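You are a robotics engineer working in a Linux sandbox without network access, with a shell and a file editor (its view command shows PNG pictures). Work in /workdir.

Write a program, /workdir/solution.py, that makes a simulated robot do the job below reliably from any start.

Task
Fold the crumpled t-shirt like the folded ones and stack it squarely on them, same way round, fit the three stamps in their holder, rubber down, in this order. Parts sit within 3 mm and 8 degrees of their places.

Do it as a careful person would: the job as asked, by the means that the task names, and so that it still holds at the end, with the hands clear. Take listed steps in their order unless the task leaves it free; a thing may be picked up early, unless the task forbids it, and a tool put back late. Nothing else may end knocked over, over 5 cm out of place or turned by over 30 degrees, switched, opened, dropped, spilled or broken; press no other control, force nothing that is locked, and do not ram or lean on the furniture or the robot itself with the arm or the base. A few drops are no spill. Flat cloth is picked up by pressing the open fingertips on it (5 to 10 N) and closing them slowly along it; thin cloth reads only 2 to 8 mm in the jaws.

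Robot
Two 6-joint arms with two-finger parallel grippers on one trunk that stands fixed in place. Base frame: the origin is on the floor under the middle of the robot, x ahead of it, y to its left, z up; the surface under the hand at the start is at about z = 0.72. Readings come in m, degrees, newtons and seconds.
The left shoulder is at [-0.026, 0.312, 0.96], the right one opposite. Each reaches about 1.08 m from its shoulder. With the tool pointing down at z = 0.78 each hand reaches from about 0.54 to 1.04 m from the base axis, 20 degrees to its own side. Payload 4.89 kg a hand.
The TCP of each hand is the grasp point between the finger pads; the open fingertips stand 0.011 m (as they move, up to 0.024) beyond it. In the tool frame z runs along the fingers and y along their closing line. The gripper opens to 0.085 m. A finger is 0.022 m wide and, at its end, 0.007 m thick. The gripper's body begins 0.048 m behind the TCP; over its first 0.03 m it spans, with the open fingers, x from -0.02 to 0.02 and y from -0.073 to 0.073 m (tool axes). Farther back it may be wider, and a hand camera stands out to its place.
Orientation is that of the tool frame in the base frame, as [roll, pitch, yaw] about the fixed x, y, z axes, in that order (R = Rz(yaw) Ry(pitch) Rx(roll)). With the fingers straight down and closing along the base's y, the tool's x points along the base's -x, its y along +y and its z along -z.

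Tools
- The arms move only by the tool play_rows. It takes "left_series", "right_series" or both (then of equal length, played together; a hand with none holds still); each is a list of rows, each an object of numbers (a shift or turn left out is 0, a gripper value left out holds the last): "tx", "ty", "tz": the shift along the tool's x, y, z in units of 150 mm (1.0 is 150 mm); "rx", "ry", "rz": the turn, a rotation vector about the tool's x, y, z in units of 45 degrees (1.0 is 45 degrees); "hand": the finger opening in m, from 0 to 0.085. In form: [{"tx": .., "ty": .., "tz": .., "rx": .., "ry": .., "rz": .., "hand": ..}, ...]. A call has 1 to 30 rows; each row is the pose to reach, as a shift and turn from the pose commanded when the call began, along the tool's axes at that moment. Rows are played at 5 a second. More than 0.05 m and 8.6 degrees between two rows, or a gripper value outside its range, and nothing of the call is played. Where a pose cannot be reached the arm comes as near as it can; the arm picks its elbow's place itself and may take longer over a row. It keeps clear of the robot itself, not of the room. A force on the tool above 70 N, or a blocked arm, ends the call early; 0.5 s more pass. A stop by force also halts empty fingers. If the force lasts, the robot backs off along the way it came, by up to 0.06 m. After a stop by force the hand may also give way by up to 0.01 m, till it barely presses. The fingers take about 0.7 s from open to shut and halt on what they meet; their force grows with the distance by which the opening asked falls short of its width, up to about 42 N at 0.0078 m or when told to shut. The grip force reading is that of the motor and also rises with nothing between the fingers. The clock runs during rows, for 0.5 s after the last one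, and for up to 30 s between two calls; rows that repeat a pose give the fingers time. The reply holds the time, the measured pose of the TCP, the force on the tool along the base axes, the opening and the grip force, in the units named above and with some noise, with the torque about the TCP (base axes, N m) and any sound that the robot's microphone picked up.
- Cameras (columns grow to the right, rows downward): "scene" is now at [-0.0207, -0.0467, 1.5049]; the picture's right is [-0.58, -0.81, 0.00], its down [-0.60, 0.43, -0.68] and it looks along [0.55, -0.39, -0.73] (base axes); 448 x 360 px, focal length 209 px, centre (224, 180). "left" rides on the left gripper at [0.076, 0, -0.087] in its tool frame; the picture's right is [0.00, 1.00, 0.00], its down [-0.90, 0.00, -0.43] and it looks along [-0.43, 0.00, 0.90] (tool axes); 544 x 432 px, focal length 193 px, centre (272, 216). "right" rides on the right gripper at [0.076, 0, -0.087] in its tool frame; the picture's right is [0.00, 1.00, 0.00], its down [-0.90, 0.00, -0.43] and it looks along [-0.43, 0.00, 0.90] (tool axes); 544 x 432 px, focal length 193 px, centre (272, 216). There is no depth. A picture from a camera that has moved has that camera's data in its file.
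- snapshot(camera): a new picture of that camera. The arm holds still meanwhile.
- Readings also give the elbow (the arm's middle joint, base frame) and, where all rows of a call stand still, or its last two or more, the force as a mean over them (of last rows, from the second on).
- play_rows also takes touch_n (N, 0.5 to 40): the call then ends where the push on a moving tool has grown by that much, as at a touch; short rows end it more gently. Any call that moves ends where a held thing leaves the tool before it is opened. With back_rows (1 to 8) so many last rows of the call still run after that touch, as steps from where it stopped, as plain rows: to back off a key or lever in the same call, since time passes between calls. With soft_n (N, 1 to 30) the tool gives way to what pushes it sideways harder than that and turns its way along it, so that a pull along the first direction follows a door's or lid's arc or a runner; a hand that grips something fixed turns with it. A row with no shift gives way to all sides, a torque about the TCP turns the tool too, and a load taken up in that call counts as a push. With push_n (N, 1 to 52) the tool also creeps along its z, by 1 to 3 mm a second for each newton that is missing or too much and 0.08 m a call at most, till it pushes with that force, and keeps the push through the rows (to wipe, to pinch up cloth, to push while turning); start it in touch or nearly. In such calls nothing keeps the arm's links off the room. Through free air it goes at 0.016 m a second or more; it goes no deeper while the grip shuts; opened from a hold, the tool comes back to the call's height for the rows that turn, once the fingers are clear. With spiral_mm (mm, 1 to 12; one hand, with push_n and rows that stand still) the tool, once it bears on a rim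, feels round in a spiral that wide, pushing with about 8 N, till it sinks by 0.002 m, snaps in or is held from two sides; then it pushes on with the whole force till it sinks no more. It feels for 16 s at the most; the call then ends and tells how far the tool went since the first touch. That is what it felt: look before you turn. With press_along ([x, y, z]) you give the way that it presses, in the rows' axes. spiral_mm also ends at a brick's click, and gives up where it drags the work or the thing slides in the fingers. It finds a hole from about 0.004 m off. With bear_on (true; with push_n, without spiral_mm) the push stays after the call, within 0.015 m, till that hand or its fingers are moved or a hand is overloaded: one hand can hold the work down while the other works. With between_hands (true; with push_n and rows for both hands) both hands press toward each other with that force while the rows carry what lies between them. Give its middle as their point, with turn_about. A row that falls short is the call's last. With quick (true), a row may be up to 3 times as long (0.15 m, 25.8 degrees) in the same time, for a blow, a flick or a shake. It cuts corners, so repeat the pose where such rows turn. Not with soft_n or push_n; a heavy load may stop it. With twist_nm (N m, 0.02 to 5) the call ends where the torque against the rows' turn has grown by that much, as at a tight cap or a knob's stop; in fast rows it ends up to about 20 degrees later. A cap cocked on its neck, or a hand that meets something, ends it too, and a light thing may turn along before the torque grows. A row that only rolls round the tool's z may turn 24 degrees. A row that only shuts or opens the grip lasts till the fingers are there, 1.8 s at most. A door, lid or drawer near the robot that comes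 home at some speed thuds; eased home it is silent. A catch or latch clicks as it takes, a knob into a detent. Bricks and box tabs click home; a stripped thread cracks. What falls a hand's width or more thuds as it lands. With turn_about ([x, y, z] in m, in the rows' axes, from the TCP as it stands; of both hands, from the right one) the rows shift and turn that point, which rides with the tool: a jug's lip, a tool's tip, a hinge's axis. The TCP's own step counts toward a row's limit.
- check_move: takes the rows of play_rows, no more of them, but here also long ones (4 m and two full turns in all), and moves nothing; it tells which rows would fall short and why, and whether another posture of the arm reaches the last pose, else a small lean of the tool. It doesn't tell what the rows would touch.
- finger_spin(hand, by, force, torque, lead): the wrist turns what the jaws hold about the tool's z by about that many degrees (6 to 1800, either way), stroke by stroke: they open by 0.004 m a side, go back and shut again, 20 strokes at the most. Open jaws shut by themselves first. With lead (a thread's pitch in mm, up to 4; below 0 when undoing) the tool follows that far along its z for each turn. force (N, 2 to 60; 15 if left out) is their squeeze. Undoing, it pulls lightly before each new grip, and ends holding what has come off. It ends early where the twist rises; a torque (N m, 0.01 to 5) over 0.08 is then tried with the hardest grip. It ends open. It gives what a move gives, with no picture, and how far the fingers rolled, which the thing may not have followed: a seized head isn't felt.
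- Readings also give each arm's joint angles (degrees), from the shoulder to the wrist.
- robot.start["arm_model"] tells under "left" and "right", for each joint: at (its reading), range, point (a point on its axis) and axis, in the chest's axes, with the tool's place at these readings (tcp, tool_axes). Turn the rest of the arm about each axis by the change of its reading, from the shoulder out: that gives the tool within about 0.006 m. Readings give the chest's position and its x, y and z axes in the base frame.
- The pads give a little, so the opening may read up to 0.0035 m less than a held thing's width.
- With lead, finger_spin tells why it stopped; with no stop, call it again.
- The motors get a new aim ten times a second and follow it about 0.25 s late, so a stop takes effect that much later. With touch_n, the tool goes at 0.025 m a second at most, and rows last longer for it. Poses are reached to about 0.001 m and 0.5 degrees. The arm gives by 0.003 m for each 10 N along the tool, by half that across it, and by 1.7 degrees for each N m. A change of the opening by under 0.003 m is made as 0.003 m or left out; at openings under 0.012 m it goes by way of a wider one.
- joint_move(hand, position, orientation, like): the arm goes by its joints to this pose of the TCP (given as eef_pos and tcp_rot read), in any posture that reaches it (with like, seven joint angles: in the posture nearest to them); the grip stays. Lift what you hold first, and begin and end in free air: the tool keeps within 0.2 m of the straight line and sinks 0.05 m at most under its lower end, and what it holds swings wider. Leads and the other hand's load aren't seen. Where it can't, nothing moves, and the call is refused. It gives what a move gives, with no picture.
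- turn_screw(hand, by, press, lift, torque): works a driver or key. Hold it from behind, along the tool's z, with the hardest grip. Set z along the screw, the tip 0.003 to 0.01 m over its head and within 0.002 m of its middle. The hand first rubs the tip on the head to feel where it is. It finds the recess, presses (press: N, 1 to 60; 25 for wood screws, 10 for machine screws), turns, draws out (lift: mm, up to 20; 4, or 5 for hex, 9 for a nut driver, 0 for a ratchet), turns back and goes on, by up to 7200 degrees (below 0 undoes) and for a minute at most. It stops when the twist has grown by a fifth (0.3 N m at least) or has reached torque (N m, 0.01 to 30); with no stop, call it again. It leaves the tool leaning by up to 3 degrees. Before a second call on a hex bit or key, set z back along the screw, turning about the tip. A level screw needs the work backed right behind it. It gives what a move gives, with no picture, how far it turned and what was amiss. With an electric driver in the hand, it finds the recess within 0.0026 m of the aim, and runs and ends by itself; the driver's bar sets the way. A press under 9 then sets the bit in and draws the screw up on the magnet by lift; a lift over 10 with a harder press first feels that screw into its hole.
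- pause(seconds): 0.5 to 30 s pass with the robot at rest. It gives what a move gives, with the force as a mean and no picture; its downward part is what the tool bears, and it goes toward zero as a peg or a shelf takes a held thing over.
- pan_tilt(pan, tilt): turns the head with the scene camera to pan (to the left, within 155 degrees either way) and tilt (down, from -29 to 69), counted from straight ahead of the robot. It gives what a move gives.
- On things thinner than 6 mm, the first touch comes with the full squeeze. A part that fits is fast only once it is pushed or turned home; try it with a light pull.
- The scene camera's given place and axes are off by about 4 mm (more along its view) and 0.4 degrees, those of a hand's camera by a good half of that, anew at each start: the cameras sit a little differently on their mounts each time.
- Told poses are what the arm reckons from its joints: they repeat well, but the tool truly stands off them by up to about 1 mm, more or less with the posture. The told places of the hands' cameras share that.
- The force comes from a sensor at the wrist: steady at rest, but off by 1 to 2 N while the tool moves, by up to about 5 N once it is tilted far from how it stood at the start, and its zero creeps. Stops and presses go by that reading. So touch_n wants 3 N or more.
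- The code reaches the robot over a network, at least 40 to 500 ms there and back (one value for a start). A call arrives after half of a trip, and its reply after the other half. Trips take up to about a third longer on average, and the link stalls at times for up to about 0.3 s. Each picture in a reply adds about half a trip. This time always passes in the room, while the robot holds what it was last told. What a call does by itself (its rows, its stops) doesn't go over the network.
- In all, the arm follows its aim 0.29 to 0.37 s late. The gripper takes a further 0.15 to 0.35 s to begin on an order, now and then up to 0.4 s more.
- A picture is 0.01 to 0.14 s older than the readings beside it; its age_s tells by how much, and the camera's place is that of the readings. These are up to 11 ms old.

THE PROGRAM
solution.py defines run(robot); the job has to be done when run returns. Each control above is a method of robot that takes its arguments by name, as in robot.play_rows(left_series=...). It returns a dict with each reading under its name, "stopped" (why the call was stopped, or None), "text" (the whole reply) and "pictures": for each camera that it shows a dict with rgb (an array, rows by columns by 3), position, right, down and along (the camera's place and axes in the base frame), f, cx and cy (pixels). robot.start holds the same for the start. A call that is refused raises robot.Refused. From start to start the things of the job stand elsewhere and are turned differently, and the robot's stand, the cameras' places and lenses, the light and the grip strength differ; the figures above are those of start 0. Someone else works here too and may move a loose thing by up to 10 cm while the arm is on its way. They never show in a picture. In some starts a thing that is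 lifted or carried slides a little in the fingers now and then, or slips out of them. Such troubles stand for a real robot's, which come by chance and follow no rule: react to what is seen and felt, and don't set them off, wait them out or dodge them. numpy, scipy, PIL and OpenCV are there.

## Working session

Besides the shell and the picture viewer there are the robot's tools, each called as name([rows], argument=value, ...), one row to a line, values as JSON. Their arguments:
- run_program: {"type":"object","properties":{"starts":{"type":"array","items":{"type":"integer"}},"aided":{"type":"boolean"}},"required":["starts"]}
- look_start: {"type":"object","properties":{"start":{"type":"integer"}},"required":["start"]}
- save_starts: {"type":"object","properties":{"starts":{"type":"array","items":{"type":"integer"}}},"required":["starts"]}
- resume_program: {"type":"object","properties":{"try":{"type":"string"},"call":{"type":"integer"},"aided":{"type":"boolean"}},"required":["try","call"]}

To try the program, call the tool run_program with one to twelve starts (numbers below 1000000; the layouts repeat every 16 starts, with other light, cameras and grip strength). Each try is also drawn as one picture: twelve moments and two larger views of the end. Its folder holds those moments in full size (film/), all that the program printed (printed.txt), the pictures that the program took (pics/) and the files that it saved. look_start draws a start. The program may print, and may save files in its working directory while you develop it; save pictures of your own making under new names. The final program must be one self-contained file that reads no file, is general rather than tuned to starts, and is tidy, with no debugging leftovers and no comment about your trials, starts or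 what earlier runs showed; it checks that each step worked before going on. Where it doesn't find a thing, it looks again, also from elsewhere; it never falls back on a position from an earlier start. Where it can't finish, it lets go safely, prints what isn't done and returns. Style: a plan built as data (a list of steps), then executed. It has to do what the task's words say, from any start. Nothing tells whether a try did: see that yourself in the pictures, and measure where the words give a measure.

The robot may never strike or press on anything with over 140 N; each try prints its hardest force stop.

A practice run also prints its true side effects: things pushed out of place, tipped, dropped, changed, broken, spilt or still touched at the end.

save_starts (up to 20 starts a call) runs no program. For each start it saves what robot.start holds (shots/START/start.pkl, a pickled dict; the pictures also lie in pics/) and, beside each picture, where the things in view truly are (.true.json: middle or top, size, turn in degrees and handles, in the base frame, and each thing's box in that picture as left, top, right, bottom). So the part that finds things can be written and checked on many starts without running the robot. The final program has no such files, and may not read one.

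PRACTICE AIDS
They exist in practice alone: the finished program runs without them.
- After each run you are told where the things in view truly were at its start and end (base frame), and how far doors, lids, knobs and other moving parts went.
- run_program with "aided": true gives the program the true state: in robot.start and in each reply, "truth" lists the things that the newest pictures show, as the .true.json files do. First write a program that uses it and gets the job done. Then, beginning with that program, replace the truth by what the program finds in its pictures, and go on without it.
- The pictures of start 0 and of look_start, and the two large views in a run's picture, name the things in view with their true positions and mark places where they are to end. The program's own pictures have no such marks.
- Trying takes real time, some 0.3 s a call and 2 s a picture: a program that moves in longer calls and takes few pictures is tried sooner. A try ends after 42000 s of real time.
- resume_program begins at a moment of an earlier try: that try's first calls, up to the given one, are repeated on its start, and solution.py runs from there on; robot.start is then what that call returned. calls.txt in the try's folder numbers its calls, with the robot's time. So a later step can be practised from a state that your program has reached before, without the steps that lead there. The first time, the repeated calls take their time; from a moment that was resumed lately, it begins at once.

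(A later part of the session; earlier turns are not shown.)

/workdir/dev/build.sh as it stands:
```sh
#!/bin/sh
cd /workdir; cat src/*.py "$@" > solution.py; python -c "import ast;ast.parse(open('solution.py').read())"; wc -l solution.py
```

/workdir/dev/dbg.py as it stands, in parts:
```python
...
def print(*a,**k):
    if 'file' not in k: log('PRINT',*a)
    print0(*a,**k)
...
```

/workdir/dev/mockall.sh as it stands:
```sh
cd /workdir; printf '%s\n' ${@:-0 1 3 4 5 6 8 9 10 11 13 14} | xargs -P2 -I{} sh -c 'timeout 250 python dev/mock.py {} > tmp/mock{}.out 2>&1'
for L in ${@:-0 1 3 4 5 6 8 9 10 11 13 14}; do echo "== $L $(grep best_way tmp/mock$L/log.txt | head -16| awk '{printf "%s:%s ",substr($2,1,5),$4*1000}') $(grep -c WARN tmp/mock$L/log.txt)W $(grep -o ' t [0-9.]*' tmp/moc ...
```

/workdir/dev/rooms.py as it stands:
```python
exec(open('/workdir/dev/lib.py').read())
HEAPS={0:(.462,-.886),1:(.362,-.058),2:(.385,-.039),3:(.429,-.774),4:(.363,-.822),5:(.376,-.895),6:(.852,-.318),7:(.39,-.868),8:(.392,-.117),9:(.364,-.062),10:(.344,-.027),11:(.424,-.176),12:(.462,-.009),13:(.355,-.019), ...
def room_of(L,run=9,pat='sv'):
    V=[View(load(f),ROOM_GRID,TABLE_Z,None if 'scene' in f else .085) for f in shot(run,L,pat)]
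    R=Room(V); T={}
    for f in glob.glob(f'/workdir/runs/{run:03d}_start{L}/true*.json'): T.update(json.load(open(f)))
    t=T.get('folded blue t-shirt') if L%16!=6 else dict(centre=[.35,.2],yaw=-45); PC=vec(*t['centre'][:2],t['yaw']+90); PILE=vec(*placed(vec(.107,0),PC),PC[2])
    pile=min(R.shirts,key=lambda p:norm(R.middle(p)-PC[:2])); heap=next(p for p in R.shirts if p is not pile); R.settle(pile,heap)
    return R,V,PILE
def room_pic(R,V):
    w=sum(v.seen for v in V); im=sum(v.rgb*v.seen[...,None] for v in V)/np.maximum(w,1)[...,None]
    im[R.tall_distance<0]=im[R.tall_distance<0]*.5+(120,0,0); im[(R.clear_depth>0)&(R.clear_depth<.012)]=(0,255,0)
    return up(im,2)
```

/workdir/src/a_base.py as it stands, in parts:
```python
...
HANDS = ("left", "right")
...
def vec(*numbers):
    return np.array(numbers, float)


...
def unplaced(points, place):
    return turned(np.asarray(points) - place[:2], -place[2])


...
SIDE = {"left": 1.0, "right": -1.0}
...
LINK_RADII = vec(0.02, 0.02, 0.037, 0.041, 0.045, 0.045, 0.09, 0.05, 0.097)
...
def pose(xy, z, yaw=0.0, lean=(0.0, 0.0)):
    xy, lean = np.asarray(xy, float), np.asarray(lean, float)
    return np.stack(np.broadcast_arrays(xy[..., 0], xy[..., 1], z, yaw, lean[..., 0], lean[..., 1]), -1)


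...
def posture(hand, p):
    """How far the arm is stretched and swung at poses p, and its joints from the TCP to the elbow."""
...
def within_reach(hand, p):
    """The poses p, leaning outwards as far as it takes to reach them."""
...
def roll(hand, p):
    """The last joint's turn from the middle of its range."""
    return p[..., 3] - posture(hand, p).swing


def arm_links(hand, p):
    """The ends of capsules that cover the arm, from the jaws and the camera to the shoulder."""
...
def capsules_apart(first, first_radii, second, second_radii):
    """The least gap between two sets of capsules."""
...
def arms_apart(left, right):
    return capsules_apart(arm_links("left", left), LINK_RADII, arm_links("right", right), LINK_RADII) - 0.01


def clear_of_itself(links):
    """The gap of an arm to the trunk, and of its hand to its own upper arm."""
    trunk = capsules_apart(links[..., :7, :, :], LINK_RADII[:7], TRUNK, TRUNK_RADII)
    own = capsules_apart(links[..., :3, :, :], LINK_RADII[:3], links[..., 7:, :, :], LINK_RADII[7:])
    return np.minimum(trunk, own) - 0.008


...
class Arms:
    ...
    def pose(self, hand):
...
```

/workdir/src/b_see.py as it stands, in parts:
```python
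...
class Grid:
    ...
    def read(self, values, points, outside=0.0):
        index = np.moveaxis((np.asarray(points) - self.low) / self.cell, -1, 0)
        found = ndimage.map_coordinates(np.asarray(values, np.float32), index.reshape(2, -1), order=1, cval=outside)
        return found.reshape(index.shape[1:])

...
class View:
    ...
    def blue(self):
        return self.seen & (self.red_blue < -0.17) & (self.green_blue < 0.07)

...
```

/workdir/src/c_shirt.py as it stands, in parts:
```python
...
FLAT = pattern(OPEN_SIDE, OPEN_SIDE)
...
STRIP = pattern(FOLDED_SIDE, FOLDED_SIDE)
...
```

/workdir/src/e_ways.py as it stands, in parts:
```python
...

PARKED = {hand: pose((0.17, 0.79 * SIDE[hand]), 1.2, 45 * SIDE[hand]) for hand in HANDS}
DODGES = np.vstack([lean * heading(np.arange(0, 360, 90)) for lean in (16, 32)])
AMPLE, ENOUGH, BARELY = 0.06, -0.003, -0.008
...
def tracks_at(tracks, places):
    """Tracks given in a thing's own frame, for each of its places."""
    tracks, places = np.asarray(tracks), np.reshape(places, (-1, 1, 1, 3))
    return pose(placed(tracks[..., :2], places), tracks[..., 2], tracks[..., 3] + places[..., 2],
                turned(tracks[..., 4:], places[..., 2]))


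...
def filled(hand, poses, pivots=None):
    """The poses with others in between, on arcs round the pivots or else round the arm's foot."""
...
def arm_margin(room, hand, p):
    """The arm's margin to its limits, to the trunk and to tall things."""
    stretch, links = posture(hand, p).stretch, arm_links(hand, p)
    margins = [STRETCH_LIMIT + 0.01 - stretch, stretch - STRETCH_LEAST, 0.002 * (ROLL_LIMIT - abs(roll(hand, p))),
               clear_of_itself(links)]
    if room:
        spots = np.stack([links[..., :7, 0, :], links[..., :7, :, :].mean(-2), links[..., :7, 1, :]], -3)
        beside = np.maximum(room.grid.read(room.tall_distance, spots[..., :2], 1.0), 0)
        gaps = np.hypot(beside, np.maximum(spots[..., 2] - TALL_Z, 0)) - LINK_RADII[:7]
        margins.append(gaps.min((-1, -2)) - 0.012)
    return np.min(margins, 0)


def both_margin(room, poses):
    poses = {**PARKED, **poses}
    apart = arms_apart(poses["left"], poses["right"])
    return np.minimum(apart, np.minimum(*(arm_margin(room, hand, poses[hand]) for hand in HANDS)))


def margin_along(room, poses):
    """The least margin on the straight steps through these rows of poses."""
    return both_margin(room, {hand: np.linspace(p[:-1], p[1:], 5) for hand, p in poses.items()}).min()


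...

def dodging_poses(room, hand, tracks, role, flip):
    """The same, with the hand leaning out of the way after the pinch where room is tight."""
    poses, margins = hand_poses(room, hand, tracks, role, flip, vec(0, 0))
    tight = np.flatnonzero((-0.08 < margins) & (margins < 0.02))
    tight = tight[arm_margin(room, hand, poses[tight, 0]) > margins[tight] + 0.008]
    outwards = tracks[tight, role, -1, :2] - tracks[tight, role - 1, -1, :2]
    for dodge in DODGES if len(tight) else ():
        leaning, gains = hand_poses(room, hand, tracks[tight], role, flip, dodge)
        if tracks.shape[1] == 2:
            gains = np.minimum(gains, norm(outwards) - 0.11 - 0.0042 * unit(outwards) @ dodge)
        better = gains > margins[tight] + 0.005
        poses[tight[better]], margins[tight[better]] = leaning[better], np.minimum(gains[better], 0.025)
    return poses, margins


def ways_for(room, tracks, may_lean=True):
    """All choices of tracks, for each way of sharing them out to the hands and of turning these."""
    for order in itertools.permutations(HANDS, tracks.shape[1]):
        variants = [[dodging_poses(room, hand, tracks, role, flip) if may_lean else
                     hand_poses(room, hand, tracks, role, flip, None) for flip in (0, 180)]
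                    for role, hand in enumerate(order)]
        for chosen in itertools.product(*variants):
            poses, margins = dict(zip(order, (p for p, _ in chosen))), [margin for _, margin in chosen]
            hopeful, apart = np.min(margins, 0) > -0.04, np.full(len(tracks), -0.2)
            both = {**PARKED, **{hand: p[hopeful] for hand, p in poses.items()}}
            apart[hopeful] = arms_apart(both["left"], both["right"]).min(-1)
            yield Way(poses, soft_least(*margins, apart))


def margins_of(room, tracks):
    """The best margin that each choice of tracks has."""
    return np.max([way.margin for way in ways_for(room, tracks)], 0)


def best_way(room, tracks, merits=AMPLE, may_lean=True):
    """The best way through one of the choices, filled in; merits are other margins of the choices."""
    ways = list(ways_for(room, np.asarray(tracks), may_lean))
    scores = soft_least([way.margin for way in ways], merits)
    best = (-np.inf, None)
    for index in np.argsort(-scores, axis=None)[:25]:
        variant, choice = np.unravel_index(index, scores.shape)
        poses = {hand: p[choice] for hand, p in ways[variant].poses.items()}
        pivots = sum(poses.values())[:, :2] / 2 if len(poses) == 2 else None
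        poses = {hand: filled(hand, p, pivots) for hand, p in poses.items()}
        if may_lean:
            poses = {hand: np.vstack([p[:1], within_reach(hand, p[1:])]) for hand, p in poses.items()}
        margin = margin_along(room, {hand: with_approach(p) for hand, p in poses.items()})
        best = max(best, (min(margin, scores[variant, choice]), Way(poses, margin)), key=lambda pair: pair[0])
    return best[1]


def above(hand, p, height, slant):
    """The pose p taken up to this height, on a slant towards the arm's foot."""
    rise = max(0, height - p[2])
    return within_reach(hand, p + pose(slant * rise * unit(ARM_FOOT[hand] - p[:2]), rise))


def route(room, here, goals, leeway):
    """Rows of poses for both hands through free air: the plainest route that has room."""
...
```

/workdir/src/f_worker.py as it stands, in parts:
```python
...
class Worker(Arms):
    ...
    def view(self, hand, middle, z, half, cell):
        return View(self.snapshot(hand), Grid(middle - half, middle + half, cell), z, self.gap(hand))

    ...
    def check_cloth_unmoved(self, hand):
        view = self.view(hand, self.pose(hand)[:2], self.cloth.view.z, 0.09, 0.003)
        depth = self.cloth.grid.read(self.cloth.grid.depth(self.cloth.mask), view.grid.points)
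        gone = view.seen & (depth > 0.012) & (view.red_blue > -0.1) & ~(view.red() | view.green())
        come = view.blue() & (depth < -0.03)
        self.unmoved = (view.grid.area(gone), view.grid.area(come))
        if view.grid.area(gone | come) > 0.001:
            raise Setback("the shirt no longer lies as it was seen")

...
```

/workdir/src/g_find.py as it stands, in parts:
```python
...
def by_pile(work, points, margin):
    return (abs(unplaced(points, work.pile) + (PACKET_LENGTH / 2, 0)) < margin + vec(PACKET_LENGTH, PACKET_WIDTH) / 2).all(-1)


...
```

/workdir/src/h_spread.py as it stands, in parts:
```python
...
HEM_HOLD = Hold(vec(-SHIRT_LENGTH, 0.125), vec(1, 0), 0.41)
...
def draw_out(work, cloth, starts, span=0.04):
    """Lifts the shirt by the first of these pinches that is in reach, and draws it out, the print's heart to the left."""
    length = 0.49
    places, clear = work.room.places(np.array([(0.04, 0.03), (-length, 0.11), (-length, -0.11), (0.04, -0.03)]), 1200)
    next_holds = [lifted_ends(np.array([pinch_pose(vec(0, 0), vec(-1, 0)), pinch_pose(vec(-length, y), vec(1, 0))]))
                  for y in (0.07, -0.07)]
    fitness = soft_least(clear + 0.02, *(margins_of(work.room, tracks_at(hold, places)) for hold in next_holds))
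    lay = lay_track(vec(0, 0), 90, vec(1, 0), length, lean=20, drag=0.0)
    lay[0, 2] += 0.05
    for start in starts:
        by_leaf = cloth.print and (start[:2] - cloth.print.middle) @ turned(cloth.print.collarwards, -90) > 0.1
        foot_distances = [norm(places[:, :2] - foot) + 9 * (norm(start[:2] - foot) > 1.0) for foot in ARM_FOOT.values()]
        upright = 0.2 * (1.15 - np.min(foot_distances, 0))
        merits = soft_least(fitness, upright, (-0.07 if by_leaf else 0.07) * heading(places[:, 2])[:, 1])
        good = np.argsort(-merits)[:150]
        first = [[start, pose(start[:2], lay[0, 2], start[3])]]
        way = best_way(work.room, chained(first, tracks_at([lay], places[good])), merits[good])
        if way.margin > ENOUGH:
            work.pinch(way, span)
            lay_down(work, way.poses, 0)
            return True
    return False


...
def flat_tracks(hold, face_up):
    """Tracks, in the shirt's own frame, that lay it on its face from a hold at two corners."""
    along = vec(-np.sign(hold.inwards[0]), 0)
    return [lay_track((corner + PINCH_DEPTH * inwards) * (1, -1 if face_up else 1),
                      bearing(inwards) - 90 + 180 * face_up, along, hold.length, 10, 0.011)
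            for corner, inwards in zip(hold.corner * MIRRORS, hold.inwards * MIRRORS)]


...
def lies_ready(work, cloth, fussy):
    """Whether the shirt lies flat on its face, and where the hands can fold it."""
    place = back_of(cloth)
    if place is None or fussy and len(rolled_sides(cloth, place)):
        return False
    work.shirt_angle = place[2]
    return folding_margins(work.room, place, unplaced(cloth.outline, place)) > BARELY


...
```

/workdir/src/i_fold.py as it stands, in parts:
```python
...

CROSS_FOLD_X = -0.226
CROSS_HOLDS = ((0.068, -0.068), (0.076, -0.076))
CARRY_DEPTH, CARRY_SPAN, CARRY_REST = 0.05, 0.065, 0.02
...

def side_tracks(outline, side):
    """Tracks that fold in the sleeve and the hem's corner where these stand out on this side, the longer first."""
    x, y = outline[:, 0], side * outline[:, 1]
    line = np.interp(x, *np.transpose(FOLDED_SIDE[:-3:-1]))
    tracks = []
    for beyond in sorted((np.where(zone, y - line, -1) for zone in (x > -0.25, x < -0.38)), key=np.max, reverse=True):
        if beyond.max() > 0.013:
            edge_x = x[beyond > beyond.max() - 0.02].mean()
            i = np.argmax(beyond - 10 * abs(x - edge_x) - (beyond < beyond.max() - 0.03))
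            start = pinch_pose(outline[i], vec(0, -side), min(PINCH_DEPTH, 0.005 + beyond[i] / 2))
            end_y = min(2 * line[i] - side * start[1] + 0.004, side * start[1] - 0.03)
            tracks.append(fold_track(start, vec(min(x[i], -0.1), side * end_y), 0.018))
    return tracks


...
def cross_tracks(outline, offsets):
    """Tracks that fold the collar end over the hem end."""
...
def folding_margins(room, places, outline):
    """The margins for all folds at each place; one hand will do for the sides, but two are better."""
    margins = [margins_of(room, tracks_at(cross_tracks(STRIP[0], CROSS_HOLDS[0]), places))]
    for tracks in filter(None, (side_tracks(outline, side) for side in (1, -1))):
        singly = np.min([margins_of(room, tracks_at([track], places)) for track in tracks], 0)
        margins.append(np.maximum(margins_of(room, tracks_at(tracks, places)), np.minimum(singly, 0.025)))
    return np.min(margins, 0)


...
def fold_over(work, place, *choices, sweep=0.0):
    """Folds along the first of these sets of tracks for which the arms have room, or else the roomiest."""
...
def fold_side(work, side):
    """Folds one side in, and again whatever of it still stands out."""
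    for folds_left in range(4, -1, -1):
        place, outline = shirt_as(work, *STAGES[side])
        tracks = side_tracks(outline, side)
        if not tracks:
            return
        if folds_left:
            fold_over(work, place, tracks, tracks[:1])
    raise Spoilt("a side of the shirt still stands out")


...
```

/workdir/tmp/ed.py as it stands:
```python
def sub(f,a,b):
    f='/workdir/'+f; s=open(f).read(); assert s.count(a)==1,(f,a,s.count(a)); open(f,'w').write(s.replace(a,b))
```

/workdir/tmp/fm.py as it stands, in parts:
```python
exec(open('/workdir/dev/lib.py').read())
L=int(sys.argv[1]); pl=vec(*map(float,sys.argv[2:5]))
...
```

View /workdir/tmp/a.png

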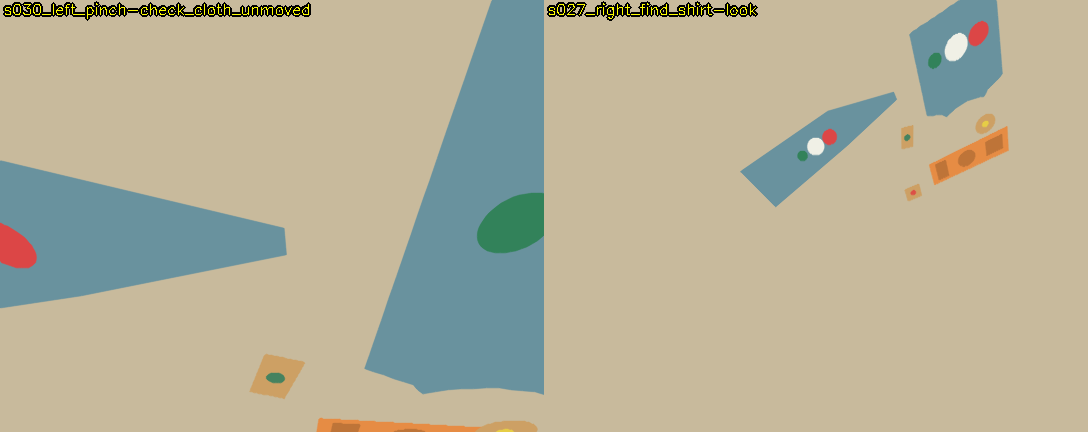

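```bash
cd /workdir && python - <<'E'
exec(open('/workdir/tmp/ed.py').read())
sub('src/f_worker.py','come = view.blue() & (depth < -0.03)','come = view.blue() & (depth < -0.03) & ~by_pile(self, view.grid.points, 0.04)')
sub('src/h_spread.py','[(0.04, 0.03), (-length, 0.11), (-length, -0.11), (0.04, -0.03)]','[(0.06, 0.04), (-length, 0.11), (-length, -0.11), (0.06, -0.04)]')
E
cat > tmp/rt.py <<'E'
exec(open('/workdir/dev/rooms.py').read())
R,V,P=room_of(4)
for r in (pose((0.34,0.57),.75,30,(0,60)),pose((0.3397,0.5356),.8163,30,(0,60)),pose((0.3397,0.5356),.8163,30,(0,55)),pose((0.3397,0.5356),.8163,30,(1,65))):
    here={'left':PARKED['left'],'right':r}; print(both_margin(R,here),arms_apart(here['left'],r),posture('right',r).stretch)
    goals={'left':pose((.4588,.3717),1.258,0),'right':PARKED['right']}
    for h,s in ((.93,0),(.93,3),(.85,8),(1.07,0)):
        up={k:above(k,p,h,s) for k,p in here.items()}; ps={k:filled(k,np.array([here[k],up[k]])) for k in HANDS}; ps={k:within_reach(k,p) for k,p in ps.items()}
        print('  ',h,s,both_margin(R,ps))
    q=route(R,here,goals,.015); print('  route',margin_along(R,q),both_margin(R,q)[:9],q['right'][4],q['left'][8])
E
python tmp/rt.py
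```

```text
0.02763197187452726 0.0356072210560157 0.7823680281254728
   0.93 0 [ 0.0276  0.0183 -0.0043 -0.0313 -0.0415]
   0.93 3 [0.0276 0.0172 0.0211 0.0621 0.026 ]
   0.85 8 [ 0.0276  0.0137 -0.0123 -0.0314 -0.1325]
   1.07 0 [ 0.0276  0.0031 -0.0396 -0.0214  0.0206]
  route 0.0006713185849631636 [0.0276 0.0172 0.0211 0.0621 0.026  0.1002 0.147  0.1062 0.0918] [ 0.193   0.0504  0.93   30.      0.     60.    ] [0.4588 0.3717 1.258  0.     0.     0.    ]
0.006769818167044249 0.006769818167044249 0.7374558761248425
   0.93 0 [ 0.0068 -0.0159 -0.0352 -0.0488 -0.0534]
   0.93 3 [ 0.0068 -0.0064 -0.0207  0.0257  0.057 ]
   0.85 8 [ 0.0068  0.0018 -0.0077  0.0046  0.0451]
   1.07 0 [ 0.0068 -0.039  -0.0519 -0.0194 -0.001 ]
  route -0.022938021015306953 [ 0.0068 -0.0064 -0.0207  0.0257  0.057   0.1511  0.147   0.1062  0.0918] [ 0.2439  0.2082  0.93   30.      0.     60.    ] [0.4588 0.3717 1.258  0.     0.     0.    ]
0.002369879879912244 0.002369879879912244 0.738008522934546
   0.93 0 [ 0.0024 -0.0196 -0.0378 -0.0496 -0.0519]
   0.93 3 [ 0.0024 -0.0111 -0.0245  0.0207  0.056 ]
   0.85 8 [ 0.0024 -0.0033 -0.0097  0.0007  0.0406]
   1.07 0 [ 0.0024 -0.0412 -0.0494 -0.0142  0.0017]
  route -0.025967142206559005 [ 0.0024 -0.0111 -0.0245  0.0207  0.056   0.147   0.147   0.1062  0.0918] [ 0.2439  0.2082  0.93   30.      0.     55.    ] [0.4588 0.3717 1.258  0.     0.     0.    ]
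0.011010007245442403 0.011010007245442403 0.739168998078916
   0.93 0 [ 0.011  -0.0124 -0.0329 -0.0484 -0.0555]
   0.93 3 [ 0.011  -0.0026 -0.0169  0.0305  0.0593]
   0.85 8 [ 0.011   0.0063 -0.0055  0.0086  0.0328]
   1.07 0 [ 0.011  -0.0371 -0.0551 -0.0255 -0.0039]
  route -0.019891273862015377 [ 0.011  -0.0026 -0.0169  0.0305  0.0593  0.1552  0.147   0.1062  0.0918] [ 0.2439  0.2082  0.93   30.      1.     65.    ] [0.4588 0.3717 1.258  0.     0.     0.    ]
```

```bash
cd /workdir && python - <<'E'
exec(open('/workdir/tmp/ed.py').read())
sub('src/e_ways.py','pose((0.17, 0.79 * SIDE[hand]), 1.2, 45 * SIDE[hand])','pose((0.02, 0.77 * SIDE[hand]), 1.2, 60 * SIDE[hand])')
exec(open('/workdir/dev/lib.py').read())
p=PARKED['left']; print(posture('left',p), arm_margin(None,'left',p), clear_of_itself(arm_links('left',p)), roll('left',p))
E
python tmp/rt.py | grep route | cut -c1-100; sh dev/build.sh dev/dbg.py dev/e10.py; timeout 500 sh dev/mockall.sh 13 9 10 4 0 6 1 5
```

```text
Posture(stretch=np.float64(0.5322673232298305), swing=np.float64(118.87709139928988), joints=array([[ 0.02  ,  0.77  ,  1.2   ],
       [ 0.02  ,  0.77  ,  1.442 ],
       [ 0.0683,  0.6824,  1.442 ],
       [-0.049 ,  0.6177,  1.442 ],
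       [ 0.1356,  0.283 ,  1.3552]])) 0.1914083539291172 0.1914083539291172 -58.87709139928988
  route 0.017809278284896368 [0.0276 0.0353 0.0396 0.0621 0.026  0.1035 0.1495 0.1109 0.0918] [ 0.19
  route 0.012310398067926413 [0.0235 0.0139 0.0284 0.0425 0.057  0.1495 0.1495 0.1109 0.0918] [ 0.24
  route 0.009209413368723217 [0.0191 0.0115 0.0239 0.0377 0.056  0.1495 0.1495 0.1109 0.0918] [ 0.24
  route 0.01539942981254183 [0.0271 0.0164 0.0327 0.0472 0.0593 0.1495 0.1495 0.1109 0.0918] [ 0.243
1828 solution.py
== 13 draw_:48 broad:45 lay_f:14 fold_:11 fold_:-8 fold_:-8 lay_f:-6 fold_:17 fold_:7 fold_:5 vcarr:92 at_pi:64 vcarr:28 vcarr:71 at_pi:64 vcarr:28  0W  t 321.4
PRINT fold in the other side: the shirt lies out of reach
== 9 draw_:45 broad:44 lay_f:21 fold_:7 fold_:-4 fold_:-4 fold_:31 fold_:-12 fold_:2 vcarr:61 at_pi:64 vcarr:54 vcarr:72 at_pi:64 vcarr:54 vcarr:59  0W  t 297.6
== 10 draw_:66 broad:28 lay_f:9 fold_:31 fold_:18 fold_:11 vcarr:39 at_pi:-5 at_pi:9 vcarr:20 vcarr:53 at_pi:-5 at_pi:9 vcarr:-4 vcarr:20 vcarr:53  0W  t 279.8
== 4 draw_:25 broad:29 lay_f:34 fold_:44 fold_:-29 fold_:37 fold_:-16 fold_:86 fold_:37 vcarr:61 at_pi:83 vcarr:39 vcarr:62 at_pi:83 vcarr:20 vcarr:65  0W  t 307.4
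== 0 draw_:32 broad:62 lay_f:28 fold_:33 fold_:-63 fold_:91 fold_:-37 fold_:62 fold_:33 vcarr:59 at_pi:77 vcarr:34 vcarr:59 at_pi:77 vcarr:29 vcarr:59  0W  t 307.6
== 6 draw_:30 broad:24 lay_f:33 fold_:71 fold_:7 fold_:-4 fold_:5 vcarr:40 at_pi:64 vcarr:39 vcarr:38 at_pi:64 vcarr:39 vcarr:40 at_pi:64  0W  t 287.8
== 1 draw_:53 broad:31 lay_f:22 fold_:35 fold_:14 fold_:18 vcarr:37 at_pi:-12 at_pi:7 vcarr:17 vcarr:46 at_pi:-12 at_pi:7 vcarr:17 vcarr:39 at_pi:-12  0W  t 278.2
== 5 draw_:32 broad:67 lay_f:24 fold_:42 fold_:-42 fold_:70 fold_:-13 fold_:62 fold_:33 vcarr:61 at_pi:82 vcarr:39 vcarr:57 at_pi:82 vcarr:38 vcarr:61  0W  t 314.6
```

```bash
cd /workdir && grep -E 'fold_over best|folding_m|BODY' tmp/mock13/log.txt | head -12 | cut -c1-250;  grep -E 'fold_over best|folding_m' tmp/mock9/log.txt | head -12 | cut -c1-250
```

```text
  # places_to_fold folding_margins 0.007 cpu 9.3
  # back_of find ['BODY'] 1.00 [   0.295    0.082 -151.405] area 1.00 print False cpu 1.4
  # lies_ready folding_margins -0.007 cpu 0.7
  # shirt_as find ['BODY'] 1.00 [   0.297    0.08  -150.747] area 1.00 print False cpu 0.3
  # fold_over best_way 0.011 rself@4.0:23,rtall@0.0:24 {'right': ([0.5, -0.04, 0.75, 29.25], [0.39, 0.17, 0.76, 29.25, 14.66, -26.17]), 'left': ([0.71, 0.18, 0.75, 29.25], [0.68, 0.24, 0.76, 29.25, 14.66, -26.17])} cpu 0.2
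  # shirt_as find ['BODY'] 0.73 [   0.297    0.079 -150.322] area 0.77 print False cpu 0.3
  # fold_over best_way -0.008 rself@0.0:-0,apart@0.0:20 {'right': ([0.3, 0.31, 0.75, 29.83], [0.42, 0.11, 0.76, 29.83, -14.92, 26.03]), 'left': ([0.59, 0.39, 0.75, 29.83], [0.63, 0.32, 0.76, 29.83, -14.92, 26.03])} cpu 0.2
  # fold_over best_way -0.008 rself@0.0:-0,rtall@4.0:46 {'right': ([0.3, 0.31, 0.75, 29.83], [0.42, 0.11, 0.76, 29.83, -14.92, 26.03])} cpu 0.1
  # back_of find ['BODY'] 1.00 [   0.315    0.182 -160.382] area 1.00 print False cpu 1.7
  # lies_ready folding_margins -0.003 cpu 0.6
  # shirt_as find ['BODY'] 1.00 [   0.315    0.182 -160.382] area 1.00 print False cpu 0.2
  # fold_over best_way 0.017 rtall@0.0:18,rself@4.0:40 {'right': ([0.5, 0.03, 0.75, 19.62], [0.42, 0.25, 0.76, 19.62, 10.07, -28.26]), 'left': ([0.74, 0.21, 0.75, 19.62], [0.72, 0.28, 0.76, 19.62, 10.07, -28.26])} cpu 0.1
  # places_to_fold folding_margins 0.009 cpu 8.6
  # lies_ready folding_margins -0.004 cpu 0.7
  # fold_over best_way 0.007 rtall@0.0:19,rself@4.0:26 {'right': ([0.51, -0.05, 0.75, 29.98], [0.39, 0.15, 0.76, 29.98, 14.99, -25.99]), 'left': ([0.72, 0.16, 0.75, 29.98], [0.68, 0.23, 0.76, 29.98, 14.99, -25.99])} cpu 0.2
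  # fold_over best_way -0.004 rself@0.0:4,apart@0.0:32 {'right': ([0.31, 0.3, 0.75, 29.91], [0.42, 0.1, 0.76, 29.91, -14.96, 26.0]), 'left': ([0.6, 0.37, 0.75, 29.91], [0.63, 0.3, 0.76, 29.91, -14.96, 26.0])} cpu 0.2
  # fold_over best_way -0.004 rself@0.0:4,rtall@4.0:37 {'right': ([0.31, 0.3, 0.75, 29.91], [0.42, 0.1, 0.76, 29.91, -14.96, 26.0])} cpu 0.1
  # fold_over best_way 0.031 rtall@4.0:31,apart@0.0:46 {'left': ([0.59, 0.37, 0.75, 29.91], [0.63, 0.31, 0.76, 29.91, -14.96, 26.0]), 'right': ([0.41, 0.24, 0.75, 29.91], [0.43, 0.2, 0.76, 29.91, -14.96, 26.0])} cpu 0.1
  # fold_over best_way -0.012 rtall@4.0:-12,rfar@4.0:24 {'right': ([0.37, 0.03, 0.75, 119.93], [0.68, 0.2, 0.77, 119.93, -8.91, 4.77]), 'left': ([0.31, 0.15, 0.75, -60.07], [0.61, 0.33, 0.77, -60.07, -10.01, -12.68])} cpu 0.2
  # fold_over best_way 0.002 rtall@3.8:2,rfar@4.0:37 {'right': ([0.38, 0.02, 0.75, 119.93], [0.68, 0.2, 0.77, 119.93, 0.01, -2.28]), 'left': ([0.3, 0.15, 0.75, -60.07], [0.61, 0.33, 0.77, -60.07, -10.01, -12.68])} cpu 0.2
```

```bash
cd /workdir && python - <<'E'
exec(open('/workdir/tmp/ed.py').read())
sub('src/i_fold.py','def side_tracks(outline, side):','def side_tracks(outline, side, down_cuff=0.0):')
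sub('src/i_fold.py','''            edge_x = x[beyond > beyond.max() - 0.02].mean()
            i = np.argmax(beyond - 10 * abs(x - edge_x) - (beyond < beyond.max() - 0.03))
''','''            edge_x = x[beyond > beyond.max() - 0.02].mean()
            edge_x -= down_cuff * (edge_x > -0.25)
            i = np.argmax(beyond - 10 * abs(x - edge_x) - (beyond < beyond.max() - 0.035))
''')
sub('src/i_fold.py','''    margins = [margins_of(room, tracks_at(cross_tracks(STRIP[0], CROSS_HOLDS[0]), places))]
    for tracks in filter(None, (side_tracks(outline, side) for side in (1, -1))):
        singly = np.min([margins_of(room, tracks_at([track], places)) for track in tracks], 0)
        margins.append(np.maximum(margins_of(room, tracks_at(tracks, places)), np.minimum(singly, 0.025)))
    return np.min(margins, 0)
''','''    def margins(*tracks, most=AMPLE):
        return np.minimum(margins_of(room, tracks_at(tracks, places)), most)

    found = [np.max([margins(*cross_tracks(STRIP[0], offsets)) for offsets in CROSS_HOLDS], 0)]
    for side in (1, -1):
        usual, second_best = side_tracks(outline, side), side_tracks(outline, side, DOWN_CUFF)
        singly = [np.maximum(margins(a, most=0.025), margins(b, most=0.012)) for a, b in zip(usual, second_best)]
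        if usual:
            found.append(np.maximum(margins(*usual), np.min(singly, 0)))
    return np.min(found, 0)
''')
sub('src/i_fold.py','fold_over(work, place, tracks, tracks[:1])','fold_over(work, place, tracks, tracks[:1], side_tracks(outline, side, DOWN_CUFF)[:1])')
sub('src/i_fold.py','CROSS_FOLD_X = -0.226\n','DOWN_CUFF = 0.04\nCROSS_FOLD_X = -0.226\n')
sub('src/h_spread.py','unplaced(cloth.outline, place)) > BARELY','unplaced(cloth.outline, place)) > ENOUGH - 0.002')
E
sh dev/build.sh dev/dbg.py dev/e10.py; NOISE=1 SEED=2 timeout 500 sh dev/mockall.sh 13 9 10 6 1 0; grep places_to_fold tmp/mock{13,9,10}/log.txt | cut -c1-200
```

```text
1835 solution.py
== 13 draw_:48 broad:45 lay_f:4 fold_:33 fold_:-7 fold_:-7 fold_:14 fold_:36 fold_:17 vcarr:89 at_pi:64 vcarr:52 vcarr:39 at_pi:64 vcarr:52 vcarr:78  0W  t 296.2
== 9 draw_:45 broad:23 lay_f:13 lay_f:13 lay_f:13 lay_f:-28 lay_f:-7 lay_f:3 fold_:-41 fold_:8 fold_:-16 fold_:39 fold_:-10 fold_:-8 fold_:15 fold_:34  2W  t 403.2
== 10 draw_:66 broad:28 lay_f:15 fold_:5 fold_:-4 fold_:-4 fold_:17 fold_:17 fold_:7 vcarr:39 at_pi:-5 at_pi:9 vcarr:22 vcarr:31 at_pi:-5 at_pi:9  0W  t 298.2
== 6 draw_:30 broad:24 lay_f:35 fold_:83 fold_:20 fold_:1 vcarr:40 at_pi:64 vcarr:39 vcarr:36 at_pi:64 vcarr:39 vcarr:40 at_pi:64  0W  t 287.4
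== 1 draw_:53 broad:31 lay_f:22 fold_:27 fold_:7 fold_:16 vcarr:32 at_pi:-12 at_pi:7 vcarr:13 vcarr:46 at_pi:-12 at_pi:7 vcarr:13 vcarr:31 at_pi:-12  0W  t 278.0
== 0 draw_:32 broad:62 lay_f:28 fold_:24 fold_:-30 fold_:70 fold_:-13 fold_:60 fold_:41 vcarr:59 at_pi:77 vcarr:34 vcarr:59 at_pi:77 vcarr:32 vcarr:59  0W  t 307.6
tmp/mock13/log.txt:  # places_to_fold folding_margins 0.010 cpu 17.9
tmp/mock13/log.txt:  # survey places_to_fold [   0.3      0.082 -150.   ] [ 0.    -0.009] cpu 21.3
tmp/mock9/log.txt:  # places_to_fold folding_margins 0.009 cpu 16.2
tmp/mock9/log.txt:  # survey places_to_fold [   0.337    0.163 -140.   ] [-0.005 -0.015] cpu 19.4
tmp/mock10/log.txt:  # places_to_fold folding_margins 0.012 cpu 17.8
tmp/mock10/log.txt:  # survey places_to_fold [   0.268    0.099 -160.   ] [-0.001 -0.011] cpu 27.1
```

```bash
cd /workdir && grep -E 'best_way|folding_m|back_of|PRINT|WARN' tmp/mock9/log.txt | head -42 | cut -c1-215
```

```text
  # places_to_fold folding_margins 0.009 cpu 16.2
  # draw_out best_way 0.045 ltall@6.0:45,lfar@2.0:56 {'left': ([0.35, 0.02, 0.75, -2.97], [0.66, 0.31, 0.76, -40.0, -12.86, -15.32])} cpu 0.7
  # broadside_way best_way 0.023 lfar@2.0:24,rtall@4.2:24 {'left': ([0.66, 0.3, 0.75, -45.91], [0.29, 0.42, 0.75, 70.0, -32.0, 0.0]), 'right': ([0.43, -0.06, 0.75, -10.94], [0.72, 0.25, 0.75, 70.0, 27.94, -3.38])} c
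  # lay_flat best_way 0.013 apart@6.0:13,ltall@3.8:23 {'right': ([0.29, 0.11, 0.75, -19.26], [0.38, 0.36, 0.75, -10.0, -1.74, -9.85]), 'left': ([0.53, 0.02, 0.75, -19.26], [0.62, 0.32, 0.75, -10.0, -1.74, -9.85])} c
  # back_of find ['BODY'] 1.00 [  0.457  -0.046 -95.637] area 1.00 print False cpu 1.7
  # lies_ready folding_margins -0.016 cpu 0.9
  # back_of find ['BODY'] 1.00 [  0.457  -0.046 -95.637] area 1.00 print False cpu 1.6
  # lay_flat best_way 0.013 apart@6.0:13,rself@0.5:20 {'left': ([0.62, 0.34, 0.75, -5.62], [0.62, 0.32, 0.75, -10.0, -1.74, -9.85]), 'right': ([0.37, 0.36, 0.75, -5.62], [0.38, 0.36, 0.75, -10.0, -1.74, -9.85])} cpu
  # back_of find ['BODY'] 1.00 [  0.441  -0.056 -98.915] area 1.00 print False cpu 1.2
  # lies_ready folding_margins -0.006 cpu 0.8
  # back_of find ['BODY'] 1.00 [  0.441  -0.056 -98.915] area 1.00 print False cpu 1.5
  # lay_flat best_way 0.013 apart@6.0:13,rself@0.5:23 {'left': ([0.62, 0.32, 0.75, -9.13], [0.62, 0.32, 0.75, -10.0, -1.74, -9.85]), 'right': ([0.38, 0.35, 0.75, -9.13], [0.38, 0.36, 0.75, -10.0, -1.74, -9.85])} cpu
  # back_of find ['BODY'] 1.00 [  0.441  -0.054 -97.891] area 1.00 print False cpu 1.6
  # lies_ready folding_margins -0.007 cpu 0.7
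  # back_of find ['BODY'] 1.00 [  0.441  -0.054 -97.891] area 1.00 print False cpu 1.7
  # lay_flat best_way -0.028 ltall@0.0:-21,rfar@2.0:32 {'left': ([0.56, -0.0, 0.75, 15.12], [0.55, -0.01, 0.75, 12.97, 1.74, 9.85]), 'right': ([0.34, 0.03, 0.75, -30.83], [0.33, 0.02, 0.75, -32.97, 1.74, 41.85])} cp
  # lay_flat best_way -0.007 apart@6.0:-7,lnear@0.0:17 {'left': ([0.38, 0.35, 0.75, 80.6], [0.6, 0.32, 0.75, -10.0, -1.74, -9.85]), 'right': ([0.34, 0.15, 0.75, 80.6], [0.4, 0.36, 0.75, -10.0, -1.74, -9.85])} cpu 0.
WARN apart 12 -0.007200959444851605
WARN apart 0 -0.007200959444851605
  # back_of find ['BODY'] 1.00 [   0.399   -0.038 -105.012] area 1.00 print False cpu 1.8
  # lies_ready folding_margins -0.008 cpu 0.7
  # back_of find ['BODY'] 1.00 [   0.399   -0.038 -105.012] area 1.00 print False cpu 1.8
  # lay_flat best_way 0.003 rtall@0.0:4,rfar@2.0:12 {'right': ([0.52, -0.0, 0.75, 7.46], [0.46, 0.12, 0.75, -27.03, 7.66, 6.43]), 'left': ([0.31, 0.06, 0.75, -38.48], [0.32, 0.29, 0.75, -72.97, -8.34, 6.43])} cpu 0.
  # back_of find ['BODY'] 1.00 [   0.343    0.153 -141.111] area 1.00 print False cpu 1.9
  # lies_ready folding_margins 0.008 cpu 0.9
  # fold_over best_way -0.041 rtall@0.0:-29,rself@4.0:20 {'right': ([0.56, 0.07, 0.75, 38.49], [0.42, 0.25, 0.76, 38.49, 18.67, -23.48]), 'left': ([0.74, 0.31, 0.75, 38.49], [0.69, 0.37, 0.76, 38.49, 18.67, -23.48])
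  # fold_over best_way 0.008 lnear@4.0:24,ltall@0.0:26 {'left': ([0.56, 0.07, 0.75, 38.49], [0.42, 0.25, 0.76, 38.49, 18.67, -7.48])} cpu 0.1
  # fold_over best_way -0.016 rtall@0.0:1,apart@4.0:33 {'left': ([0.73, 0.31, 0.75, 38.34], [0.69, 0.37, 0.76, 38.34, 18.61, -23.53]), 'right': ([0.55, 0.2, 0.75, 38.34], [0.53, 0.23, 0.76, 38.34, 18.61, -23.53])} c
  # fold_over best_way 0.039 ltall@0.0:51,lfar@0.0:231 {'left': ([0.73, 0.31, 0.75, 38.34], [0.69, 0.37, 0.76, 38.34, 18.61, -23.53])} cpu 0.1
  # fold_over best_way -0.010 rtall@4.0:-4,apart@0.0:-3 {'right': ([0.31, 0.39, 0.75, 38.02], [0.45, 0.21, 0.76, 38.02, -18.48, 23.63]), 'left': ([0.58, 0.5, 0.75, 38.02], [0.63, 0.44, 0.76, 38.02, -18.48, 23.63])} 
  # fold_over best_way -0.008 rtall@4.0:-4,rself@0.0:0 {'right': ([0.31, 0.39, 0.75, 38.02], [0.45, 0.21, 0.76, 38.02, -18.48, 23.63])} cpu 0.1
  # fold_over best_way 0.015 rself@0.0:22,rfar@1.0:28 {'right': ([0.36, 0.4, 0.75, 38.02], [0.48, 0.25, 0.76, 38.02, -18.48, 7.63])} cpu 0.1
  # fold_over best_way 0.034 apart@0.0:36,rtall@4.0:38 {'left': ([0.59, 0.5, 0.75, 38.2], [0.63, 0.44, 0.76, 38.2, -18.55, 23.58]), 'right': ([0.43, 0.35, 0.75, 38.2], [0.45, 0.31, 0.76, 38.2, -18.55, 23.58])} cpu 0
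  # fold_over best_way 0.010 rtall@4.0:10,lnear@0.0:36 {'right': ([0.42, 0.13, 0.75, 128.41], [0.69, 0.34, 0.76, 128.41, 13.35, 29.93]), 'left': ([0.33, 0.23, 0.75, -51.59], [0.62, 0.46, 0.77, -51.59, -8.03, -14.02]
  # vcarry best_way 0.040 lroll@3.0:40,lself@3.8:116 {'left': ([0.63, 0.41, 0.75, 142.74], [0.41, 0.72, 0.8, 91.26, -24.99, -32.55])} cpu 0.1
  # at_pile best_way 0.064 lnear@0.0:64,lself@0.0:97 {'left': ([0.26, 0.7, 0.8, 1.26], [0.32, 0.7, 0.8, 1.26, 0.0, 0.0])} cpu 0.0
  # vcarry best_way 0.056 lroll@2.0:56,lself@1.8:91 {'left': ([0.38, 0.7, 0.79, 90.86], [0.63, 0.43, 0.76, 140.98, 16.26, -19.42])} cpu 0.1
  # vcarry best_way 0.061 lroll@1.0:61,lself@2.0:134 {'left': ([0.63, 0.41, 0.75, 141.09], [0.41, 0.7, 0.8, 91.26, -24.99, -0.55])} cpu 0.1
  # at_pile best_way 0.064 lnear@0.0:64,lself@0.0:97 {'left': ([0.26, 0.7, 0.8, 1.26], [0.32, 0.7, 0.8, 1.26, 0.0, 0.0])} cpu 0.0
  # vcarry best_way 0.035 lroll@2.0:35,lself@1.8:67 {'left': ([0.38, 0.7, 0.79, 90.86], [0.63, 0.43, 0.76, 140.98, 16.26, -19.42])} cpu 0.1
  # vcarry best_way 0.045 lroll@0.0:49,lnear@6.0:111 {'left': ([0.55, 0.32, 0.75, 141.09], [0.26, 0.7, 0.81, 91.26, -15.0, -0.33])} cpu 0.1
  # at_pile best_way 0.064 lnear@0.0:64,lself@0.0:97 {'left': ([0.26, 0.7, 0.8, 1.26], [0.32, 0.7, 0.8, 1.26, 0.0, 0.0])} cpu 0.0
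```

```bash
cd /workdir && cat > tmp/lf.py <<'E'
exec(open('/workdir/dev/rooms.py').read())
R,V,P=room_of(13)
t=np.linspace(0,1,30); board=np.array([[(.737-.167*a,-.44,.72+.265*a),(.737-.167*a,-.02,.72+.265*a)] for a in t])
xs=np.arange(.46,.82,.03); ys=np.arange(.26,-.08,-.02)
for hand,yaw in (('right',30),('right',120)):
    print(hand,yaw,'   '+' '.join('%8.2f'%x for x in xs))
    for y in ys:
        row=[]
        for x in xs:
            p=pose((x,y),.75,yaw); tr=capsules_apart(arm_links(hand,p)[:7],LINK_RADII[:7],board,np.zeros(30)); m=arm_margin(R,hand,p); m0=arm_margin(None,hand,p)
            row.append('%4.0f/%-3.0f'%(m*1000,tr*1000) if m<m0 and -.05<m<.03 else '   .    ')
        print('%9.2f '%y+' '.join(row))
print((R.tall_distance[50:85:2,153:166]*1000).round().astype(int), R.grid.points[50,153], R.grid.points[84,165])
E
python tmp/lf.py
```

```text
right 30        0.46     0.49     0.52     0.55     0.58     0.61     0.64     0.67     0.70     0.73     0.76     0.79
     0.26    .        .        .        .        .        .        .        .        .        .        .        .    
     0.24    .        .        .        .        .        .        .       15/-5   -14/-22  -32/-44  -46/-43    .    
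     0.22    .        .        .       20/18    14/9     12/3     12/0     12/-1    -6/-7   -38/-45    .        .    
     0.20    .        .       22/17     5/4     -5/-4    -7/-5    -8/-2    -8/3     -7/2    -26/-11    .        .    
     0.18    .        .       12/3     -8/-11  -25/-17  -27/-12  -27/-2   -28/5    -28/8    -18/2    -45/-24    .    
     0.16    .        .        6/-5   -18/-26  -38/-28  -46/-15  -46/-2   -48/7    -48/12   -33/10   -29/-3     .    
     0.14    .        .        6/-4   -20/-28  -46/-37    .        .        .        .      -40/16   -20/9    -48/-18
     0.12    .        .        5/-0   -19/-25  -42/-38    .        .        .        .      -43/20   -25/17   -46/1  
     0.10    .        .        5/4    -20/-21  -46/-38    .        .        .        .      -48/23   -43/23   -39/13 
     0.08    .        .       12/8    -13/-18  -36/-38    .        .        .        .        .        .        .    
     0.06    .        .       10/12   -14/-14  -36/-37    .        .        .        .        .        .        .    
     0.04    .        .        6/16   -19/-10  -41/-34    .        .        .        .        .        .        .    
     0.02    .        .        6/20   -20/-5   -46/-30    .        .        .        .        .        .        .    
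     0.00    .        .       11/13   -15/-12  -42/-26    .        .        .        .        .        .        .    
    -0.02    .        .        8/9    -22/-20  -39/-35    .        .        .        .        .        .        .    
    -0.04    .        .       10/9    -16/-20  -41/-35    .        .        .        .        .        .        .    
    -0.06    .        .        9/9    -18/-20  -46/-35    .        .        .        .        .        .        .    
right 120        0.46     0.49     0.52     0.55     0.58     0.61     0.64     0.67     0.70     0.73     0.76     0.79
     0.26    .        .        .        .        .        .        .        .        .        .        .        .    
     0.24    .        .        .        .        .        .        .       15/-5   -14/-22  -32/-44  -46/-43    .    
     0.22    .        .        .       20/18    14/9     12/3     12/0     12/-1    -6/-7   -38/-45    .        .    
     0.20    .        .       22/17     5/4     -5/-4    -7/-5    -8/-2    -8/3     -7/2    -26/-11    .        .    
     0.18    .        .       12/3     -8/-11  -25/-17  -27/-12  -27/-2   -28/5    -28/8    -18/2    -45/-24    .    
     0.16    .        .        6/-5   -18/-26  -38/-28  -46/-15  -46/-2   -48/7    -48/12   -33/10   -29/-3     .    
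     0.14    .        .        6/-4   -20/-28  -46/-37    .        .        .        .      -40/16   -20/9    -48/-18
     0.12    .        .        5/-0   -19/-25  -42/-38    .        .        .        .      -43/20   -25/17   -46/1  
     0.10    .        .        5/4    -20/-21  -46/-38    .        .        .        .      -48/23   -43/23   -39/13 
     0.08    .        .       12/8    -13/-18  -36/-38    .        .        .        .        .        .        .    
     0.06    .        .        9/12   -14/-14  -36/-37    .        .        .        .        .        .        .    
     0.04    .        .        3/16   -26/-10  -41/-34    .        .        .        .        .        .        .    
     0.02    .       29/46     2/20   -27/-5   -46/-30    .        .        .        .        .        .        .    
     0.00    .       25/42    -5/13   -32/-12  -42/-26    .        .        .        .        .        .        .    
    -0.02    .       28/39    -2/9    -27/-20  -39/-35    .        .        .        .        .        .        .    
    -0.04    .       23/39    -3/9    -28/-20  -41/-35    .        .        .        .        .        .        .    
    -0.06    .       14/39   -12/9    -32/-20  -46/-35    .        .        .        .        .        .        .    
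[[ 86  84  86  87  89  90  92  94  95  97  98 100 101]
 [ 70  68  70  71  73  74  76  78  79  81  82  84  89]
 [ 54  52  54  55  57  60  60  62  63  65  66  71  76]
 [ 38  36  38  39  42  44  44  46  47  49  54  58  63]
 [ 22  20  22  25  28  28  28  30  31  36  41  47  52]
 [  7   4   7  12  12  12  12  14  18  25  30  36  42]
 [ -4  -7  -4  -4  -4  -4  -4   4   7  14  22  30  38]
 [-20 -22 -20 -20 -20 -12  -4   4   7  14  22  30  38]
 [-36 -38 -36 -30 -22 -14  -7  -4   4  12  20  28  36]
 [-46 -38 -30 -22 -14  -7  -4  -4   4  12  20  28  36]
 [-36 -36 -30 -22 -14  -7  -4  -4   4  12  20  28  36]
 [-20 -20 -20 -20 -20 -20 -12  -4   4  12  20  28  36]
 [ -4  -4  -4  -4  -4  -4  -4  -4   4  12  20  28  36]
 [  7  12  12  12  12  12  12  12  14  18  25  31  39]
 [ 12  20  28  28  28  28  28  28  30  31  36  41  47]
 [ 12  20  28  36  36  36  38  39  42  47  49  54  58]
 [ 12  20  22  20  20  20  22  25  30  36  42  49  57]
 [ 12  12   7   4   4   4   7  14  22  30  38  46  54]] [ 0.5   -0.076] [0.772 0.02 ]
```

```bash
cd /workdir && python - <<'E'
exec(open('/workdir/tmp/ed.py').read())
sub('src/e_ways.py','''        spots = np.stack([links[..., :7, 0, :], links[..., :7, :, :].mean(-2), links[..., :7, 1, :]], -3)
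''','''        spots = np.moveaxis(np.linspace(links[..., :7, 0, :], links[..., :7, 1, :], 7), 0, -3)
''')
sub('src/e_ways.py','def dodging_poses(room, hand, tracks, role, flip):','def dodging_poses(room, hand, tracks, role, flip, wanted):')
sub('src/e_ways.py','(margins < 0.02))','(margins < wanted))')
sub('src/e_ways.py','np.minimum(gains[better], 0.025)','np.minimum(gains[better], wanted + 0.004)')
sub('src/e_ways.py','def ways_for(room, tracks, may_lean=True):','def ways_for(room, tracks, wanted, may_lean=True):')
sub('src/e_ways.py','dodging_poses(room, hand, tracks, role, flip) if','dodging_poses(room, hand, tracks, role, flip, wanted) if')
sub('src/e_ways.py','for way in ways_for(room, tracks)]','for way in ways_for(room, tracks, 0.022)]')
sub('src/e_ways.py','ways_for(room, np.asarray(tracks), may_lean)','ways_for(room, np.asarray(tracks), 0.01, may_lean)')
E
cat > tmp/comp.py <<'E'
exec(open('/workdir/dev/rooms.py').read())
L=int(sys.argv[1]); room,V,pile=room_of(L)
side = np.array([(0.01, 0.05), (-0.1, 0.22), (-0.19, 0.195), (-0.2, 0.155), (-0.435, 0.15)])
places, clear = room.places(np.vstack([side, side[::-1] * (1, -1)]), 2500); print(len(places))
M=lambda *tr: margins_of(room,tracks_at(tr,places))
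lay=M(*flat_tracks(HEM_HOLD,True)); k=np.argsort(-np.minimum(lay,clear+.012))[:700]; places,clear,lay=places[k],clear[k],lay[k]
C={'clear':clear,'lay':lay,'cross':np.max([M(*cross_tracks(STRIP[0],o)) for o in CROSS_HOLDS],0)}
def sw(l):
    t=np.array(cross_tracks(STRIP[0],CROSS_HOLDS[0])); t[:,1:,5]+=l*vec(.5,1,1,1); return t
C['crossL']=np.max([M(*sw(l)) for l in (-15,15)],0)
for s in (1,-1):
    a,b=side_tracks(FLAT[0],s),side_tracks(FLAT[0],s,DOWN_CUFF); C['sl%d'%s]=np.maximum(M(a[0]),M(b[0])); C['hem%d'%s]=M(a[1])
tot=np.min([C['clear']+.012,C['lay'],np.maximum(C['cross'],C['crossL'])]+[C[k] for k in C if k[:2] in('sl','he')],0)
print(list(C))
for i in np.argsort(-tot)[:14]: print(places[i].round(3),(np.array([v[i] for v in C.values()])*1000).round())
E
(python tmp/comp.py 9 > tmp/c9.txt &  python tmp/comp.py 13 > tmp/c13.txt; wait); cat tmp/c9.txt tmp/c13.txt
```

```text
564
['clear', 'lay', 'cross', 'crossL', 'sl1', 'hem1', 'sl-1', 'hem-1']
[   0.337    0.163 -140.   ] [ 4. 24. -2. 16. 27. 41.  4. 51.]
[   0.379    0.137 -130.   ] [ 5. 25.  5. 24. 40. 36.  3. 42.]
[   0.431   -0.053 -100.   ] [ 7. 19. -2. -9. 32. 50.  4. 22.]
[   0.268    0.034 -150.   ] [  5.  -5. -14.  -6.  20.  51.   2.  51.]
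[   0.321    0.179 -140.   ] [  3.  21. -10.  -4.  25.  51.  -7.  51.]
[   0.273   -0.013 -140.   ] [16. 10. -9.  2. -8. 51. -6. 51.]
[   0.379   -0.028 -110.   ] [ 6. 28. 11.  9. 14. 51. -9. 26.]
[   0.273    0.003 -140.   ] [  7.  19.  -5.   4.   0.  51. -10.  51.]
[   0.252    0.034 -150.   ] [  7.  -3. -21. -11.  28.  51.  -5.  51.]
[   0.415   -0.053 -100.   ] [  8.   8.   2.  -8.  30.  50. -12.  14.]
[   0.252    0.099 -160.   ] [  7. -12. -22.  -4.  36.  48.  10.  51.]
[   0.252    0.018 -150.   ] [ 18.  -5. -19. -13.  25.  46.  -2.  51.]
[   0.273    0.019 -140.   ] [  2.  19.  -5.   4.   7.  51. -13.  51.]
[   0.273   -0.029 -140.   ] [ 14.   8. -10.  -1. -14.  51.  -2.  51.]
626
['clear', 'lay', 'cross', 'crossL', 'sl1', 'hem1', 'sl-1', 'hem-1']
[   0.431   -0.021 -100.   ] [ 0. 19.  2. -5. 50. 51.  4. 22.]
[   0.3      0.098 -150.   ] [  5.  -4. -14.  -3.  10.  51.  11.  51.]
[   0.268    0.098 -150.   ] [ 5. 11. -5. -1. 25. 51. -5. 51.]
[   0.268    0.066 -150.   ] [ 33.  -1. -15.  -5.  25.  51.  -2.  51.]
[   0.268    0.082 -150.   ] [18.  3. -9. -5. 25. 51. -3. 51.]
[   0.284    0.082 -150.   ] [22. -2. -9. -5. 25. 51.  4. 51.]
[   0.284    0.098 -150.   ] [  7.   2. -10.  -5.  25.  51.   3.  51.]
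[   0.273   -0.013 -140.   ] [ 16.   6. -10.   1.  -6.  51.  -6.  51.]
[   0.289    0.019 -140.   ] [15. 11. -2.  5. -6. 51. -7. 51.]
[   0.273   -0.029 -140.   ] [ 15.  -2. -10.  -3.  -7.  51.  -2.  51.]
[   0.273   -0.045 -140.   ] [ 10.  -6. -11.  -4.  -7.  44.   2.  51.]
[   0.284    0.066 -150.   ] [ 32.  -9. -18.  -4.  21.  51.   5.  51.]
[   0.268    0.05  -150.   ] [ 33.  -7. -14.  -9.  25.  51.  -0.  51.]
[   0.289    0.035 -140.   ] [ 0. 16.  0. 12. -2. 51. -9. 51.]
```

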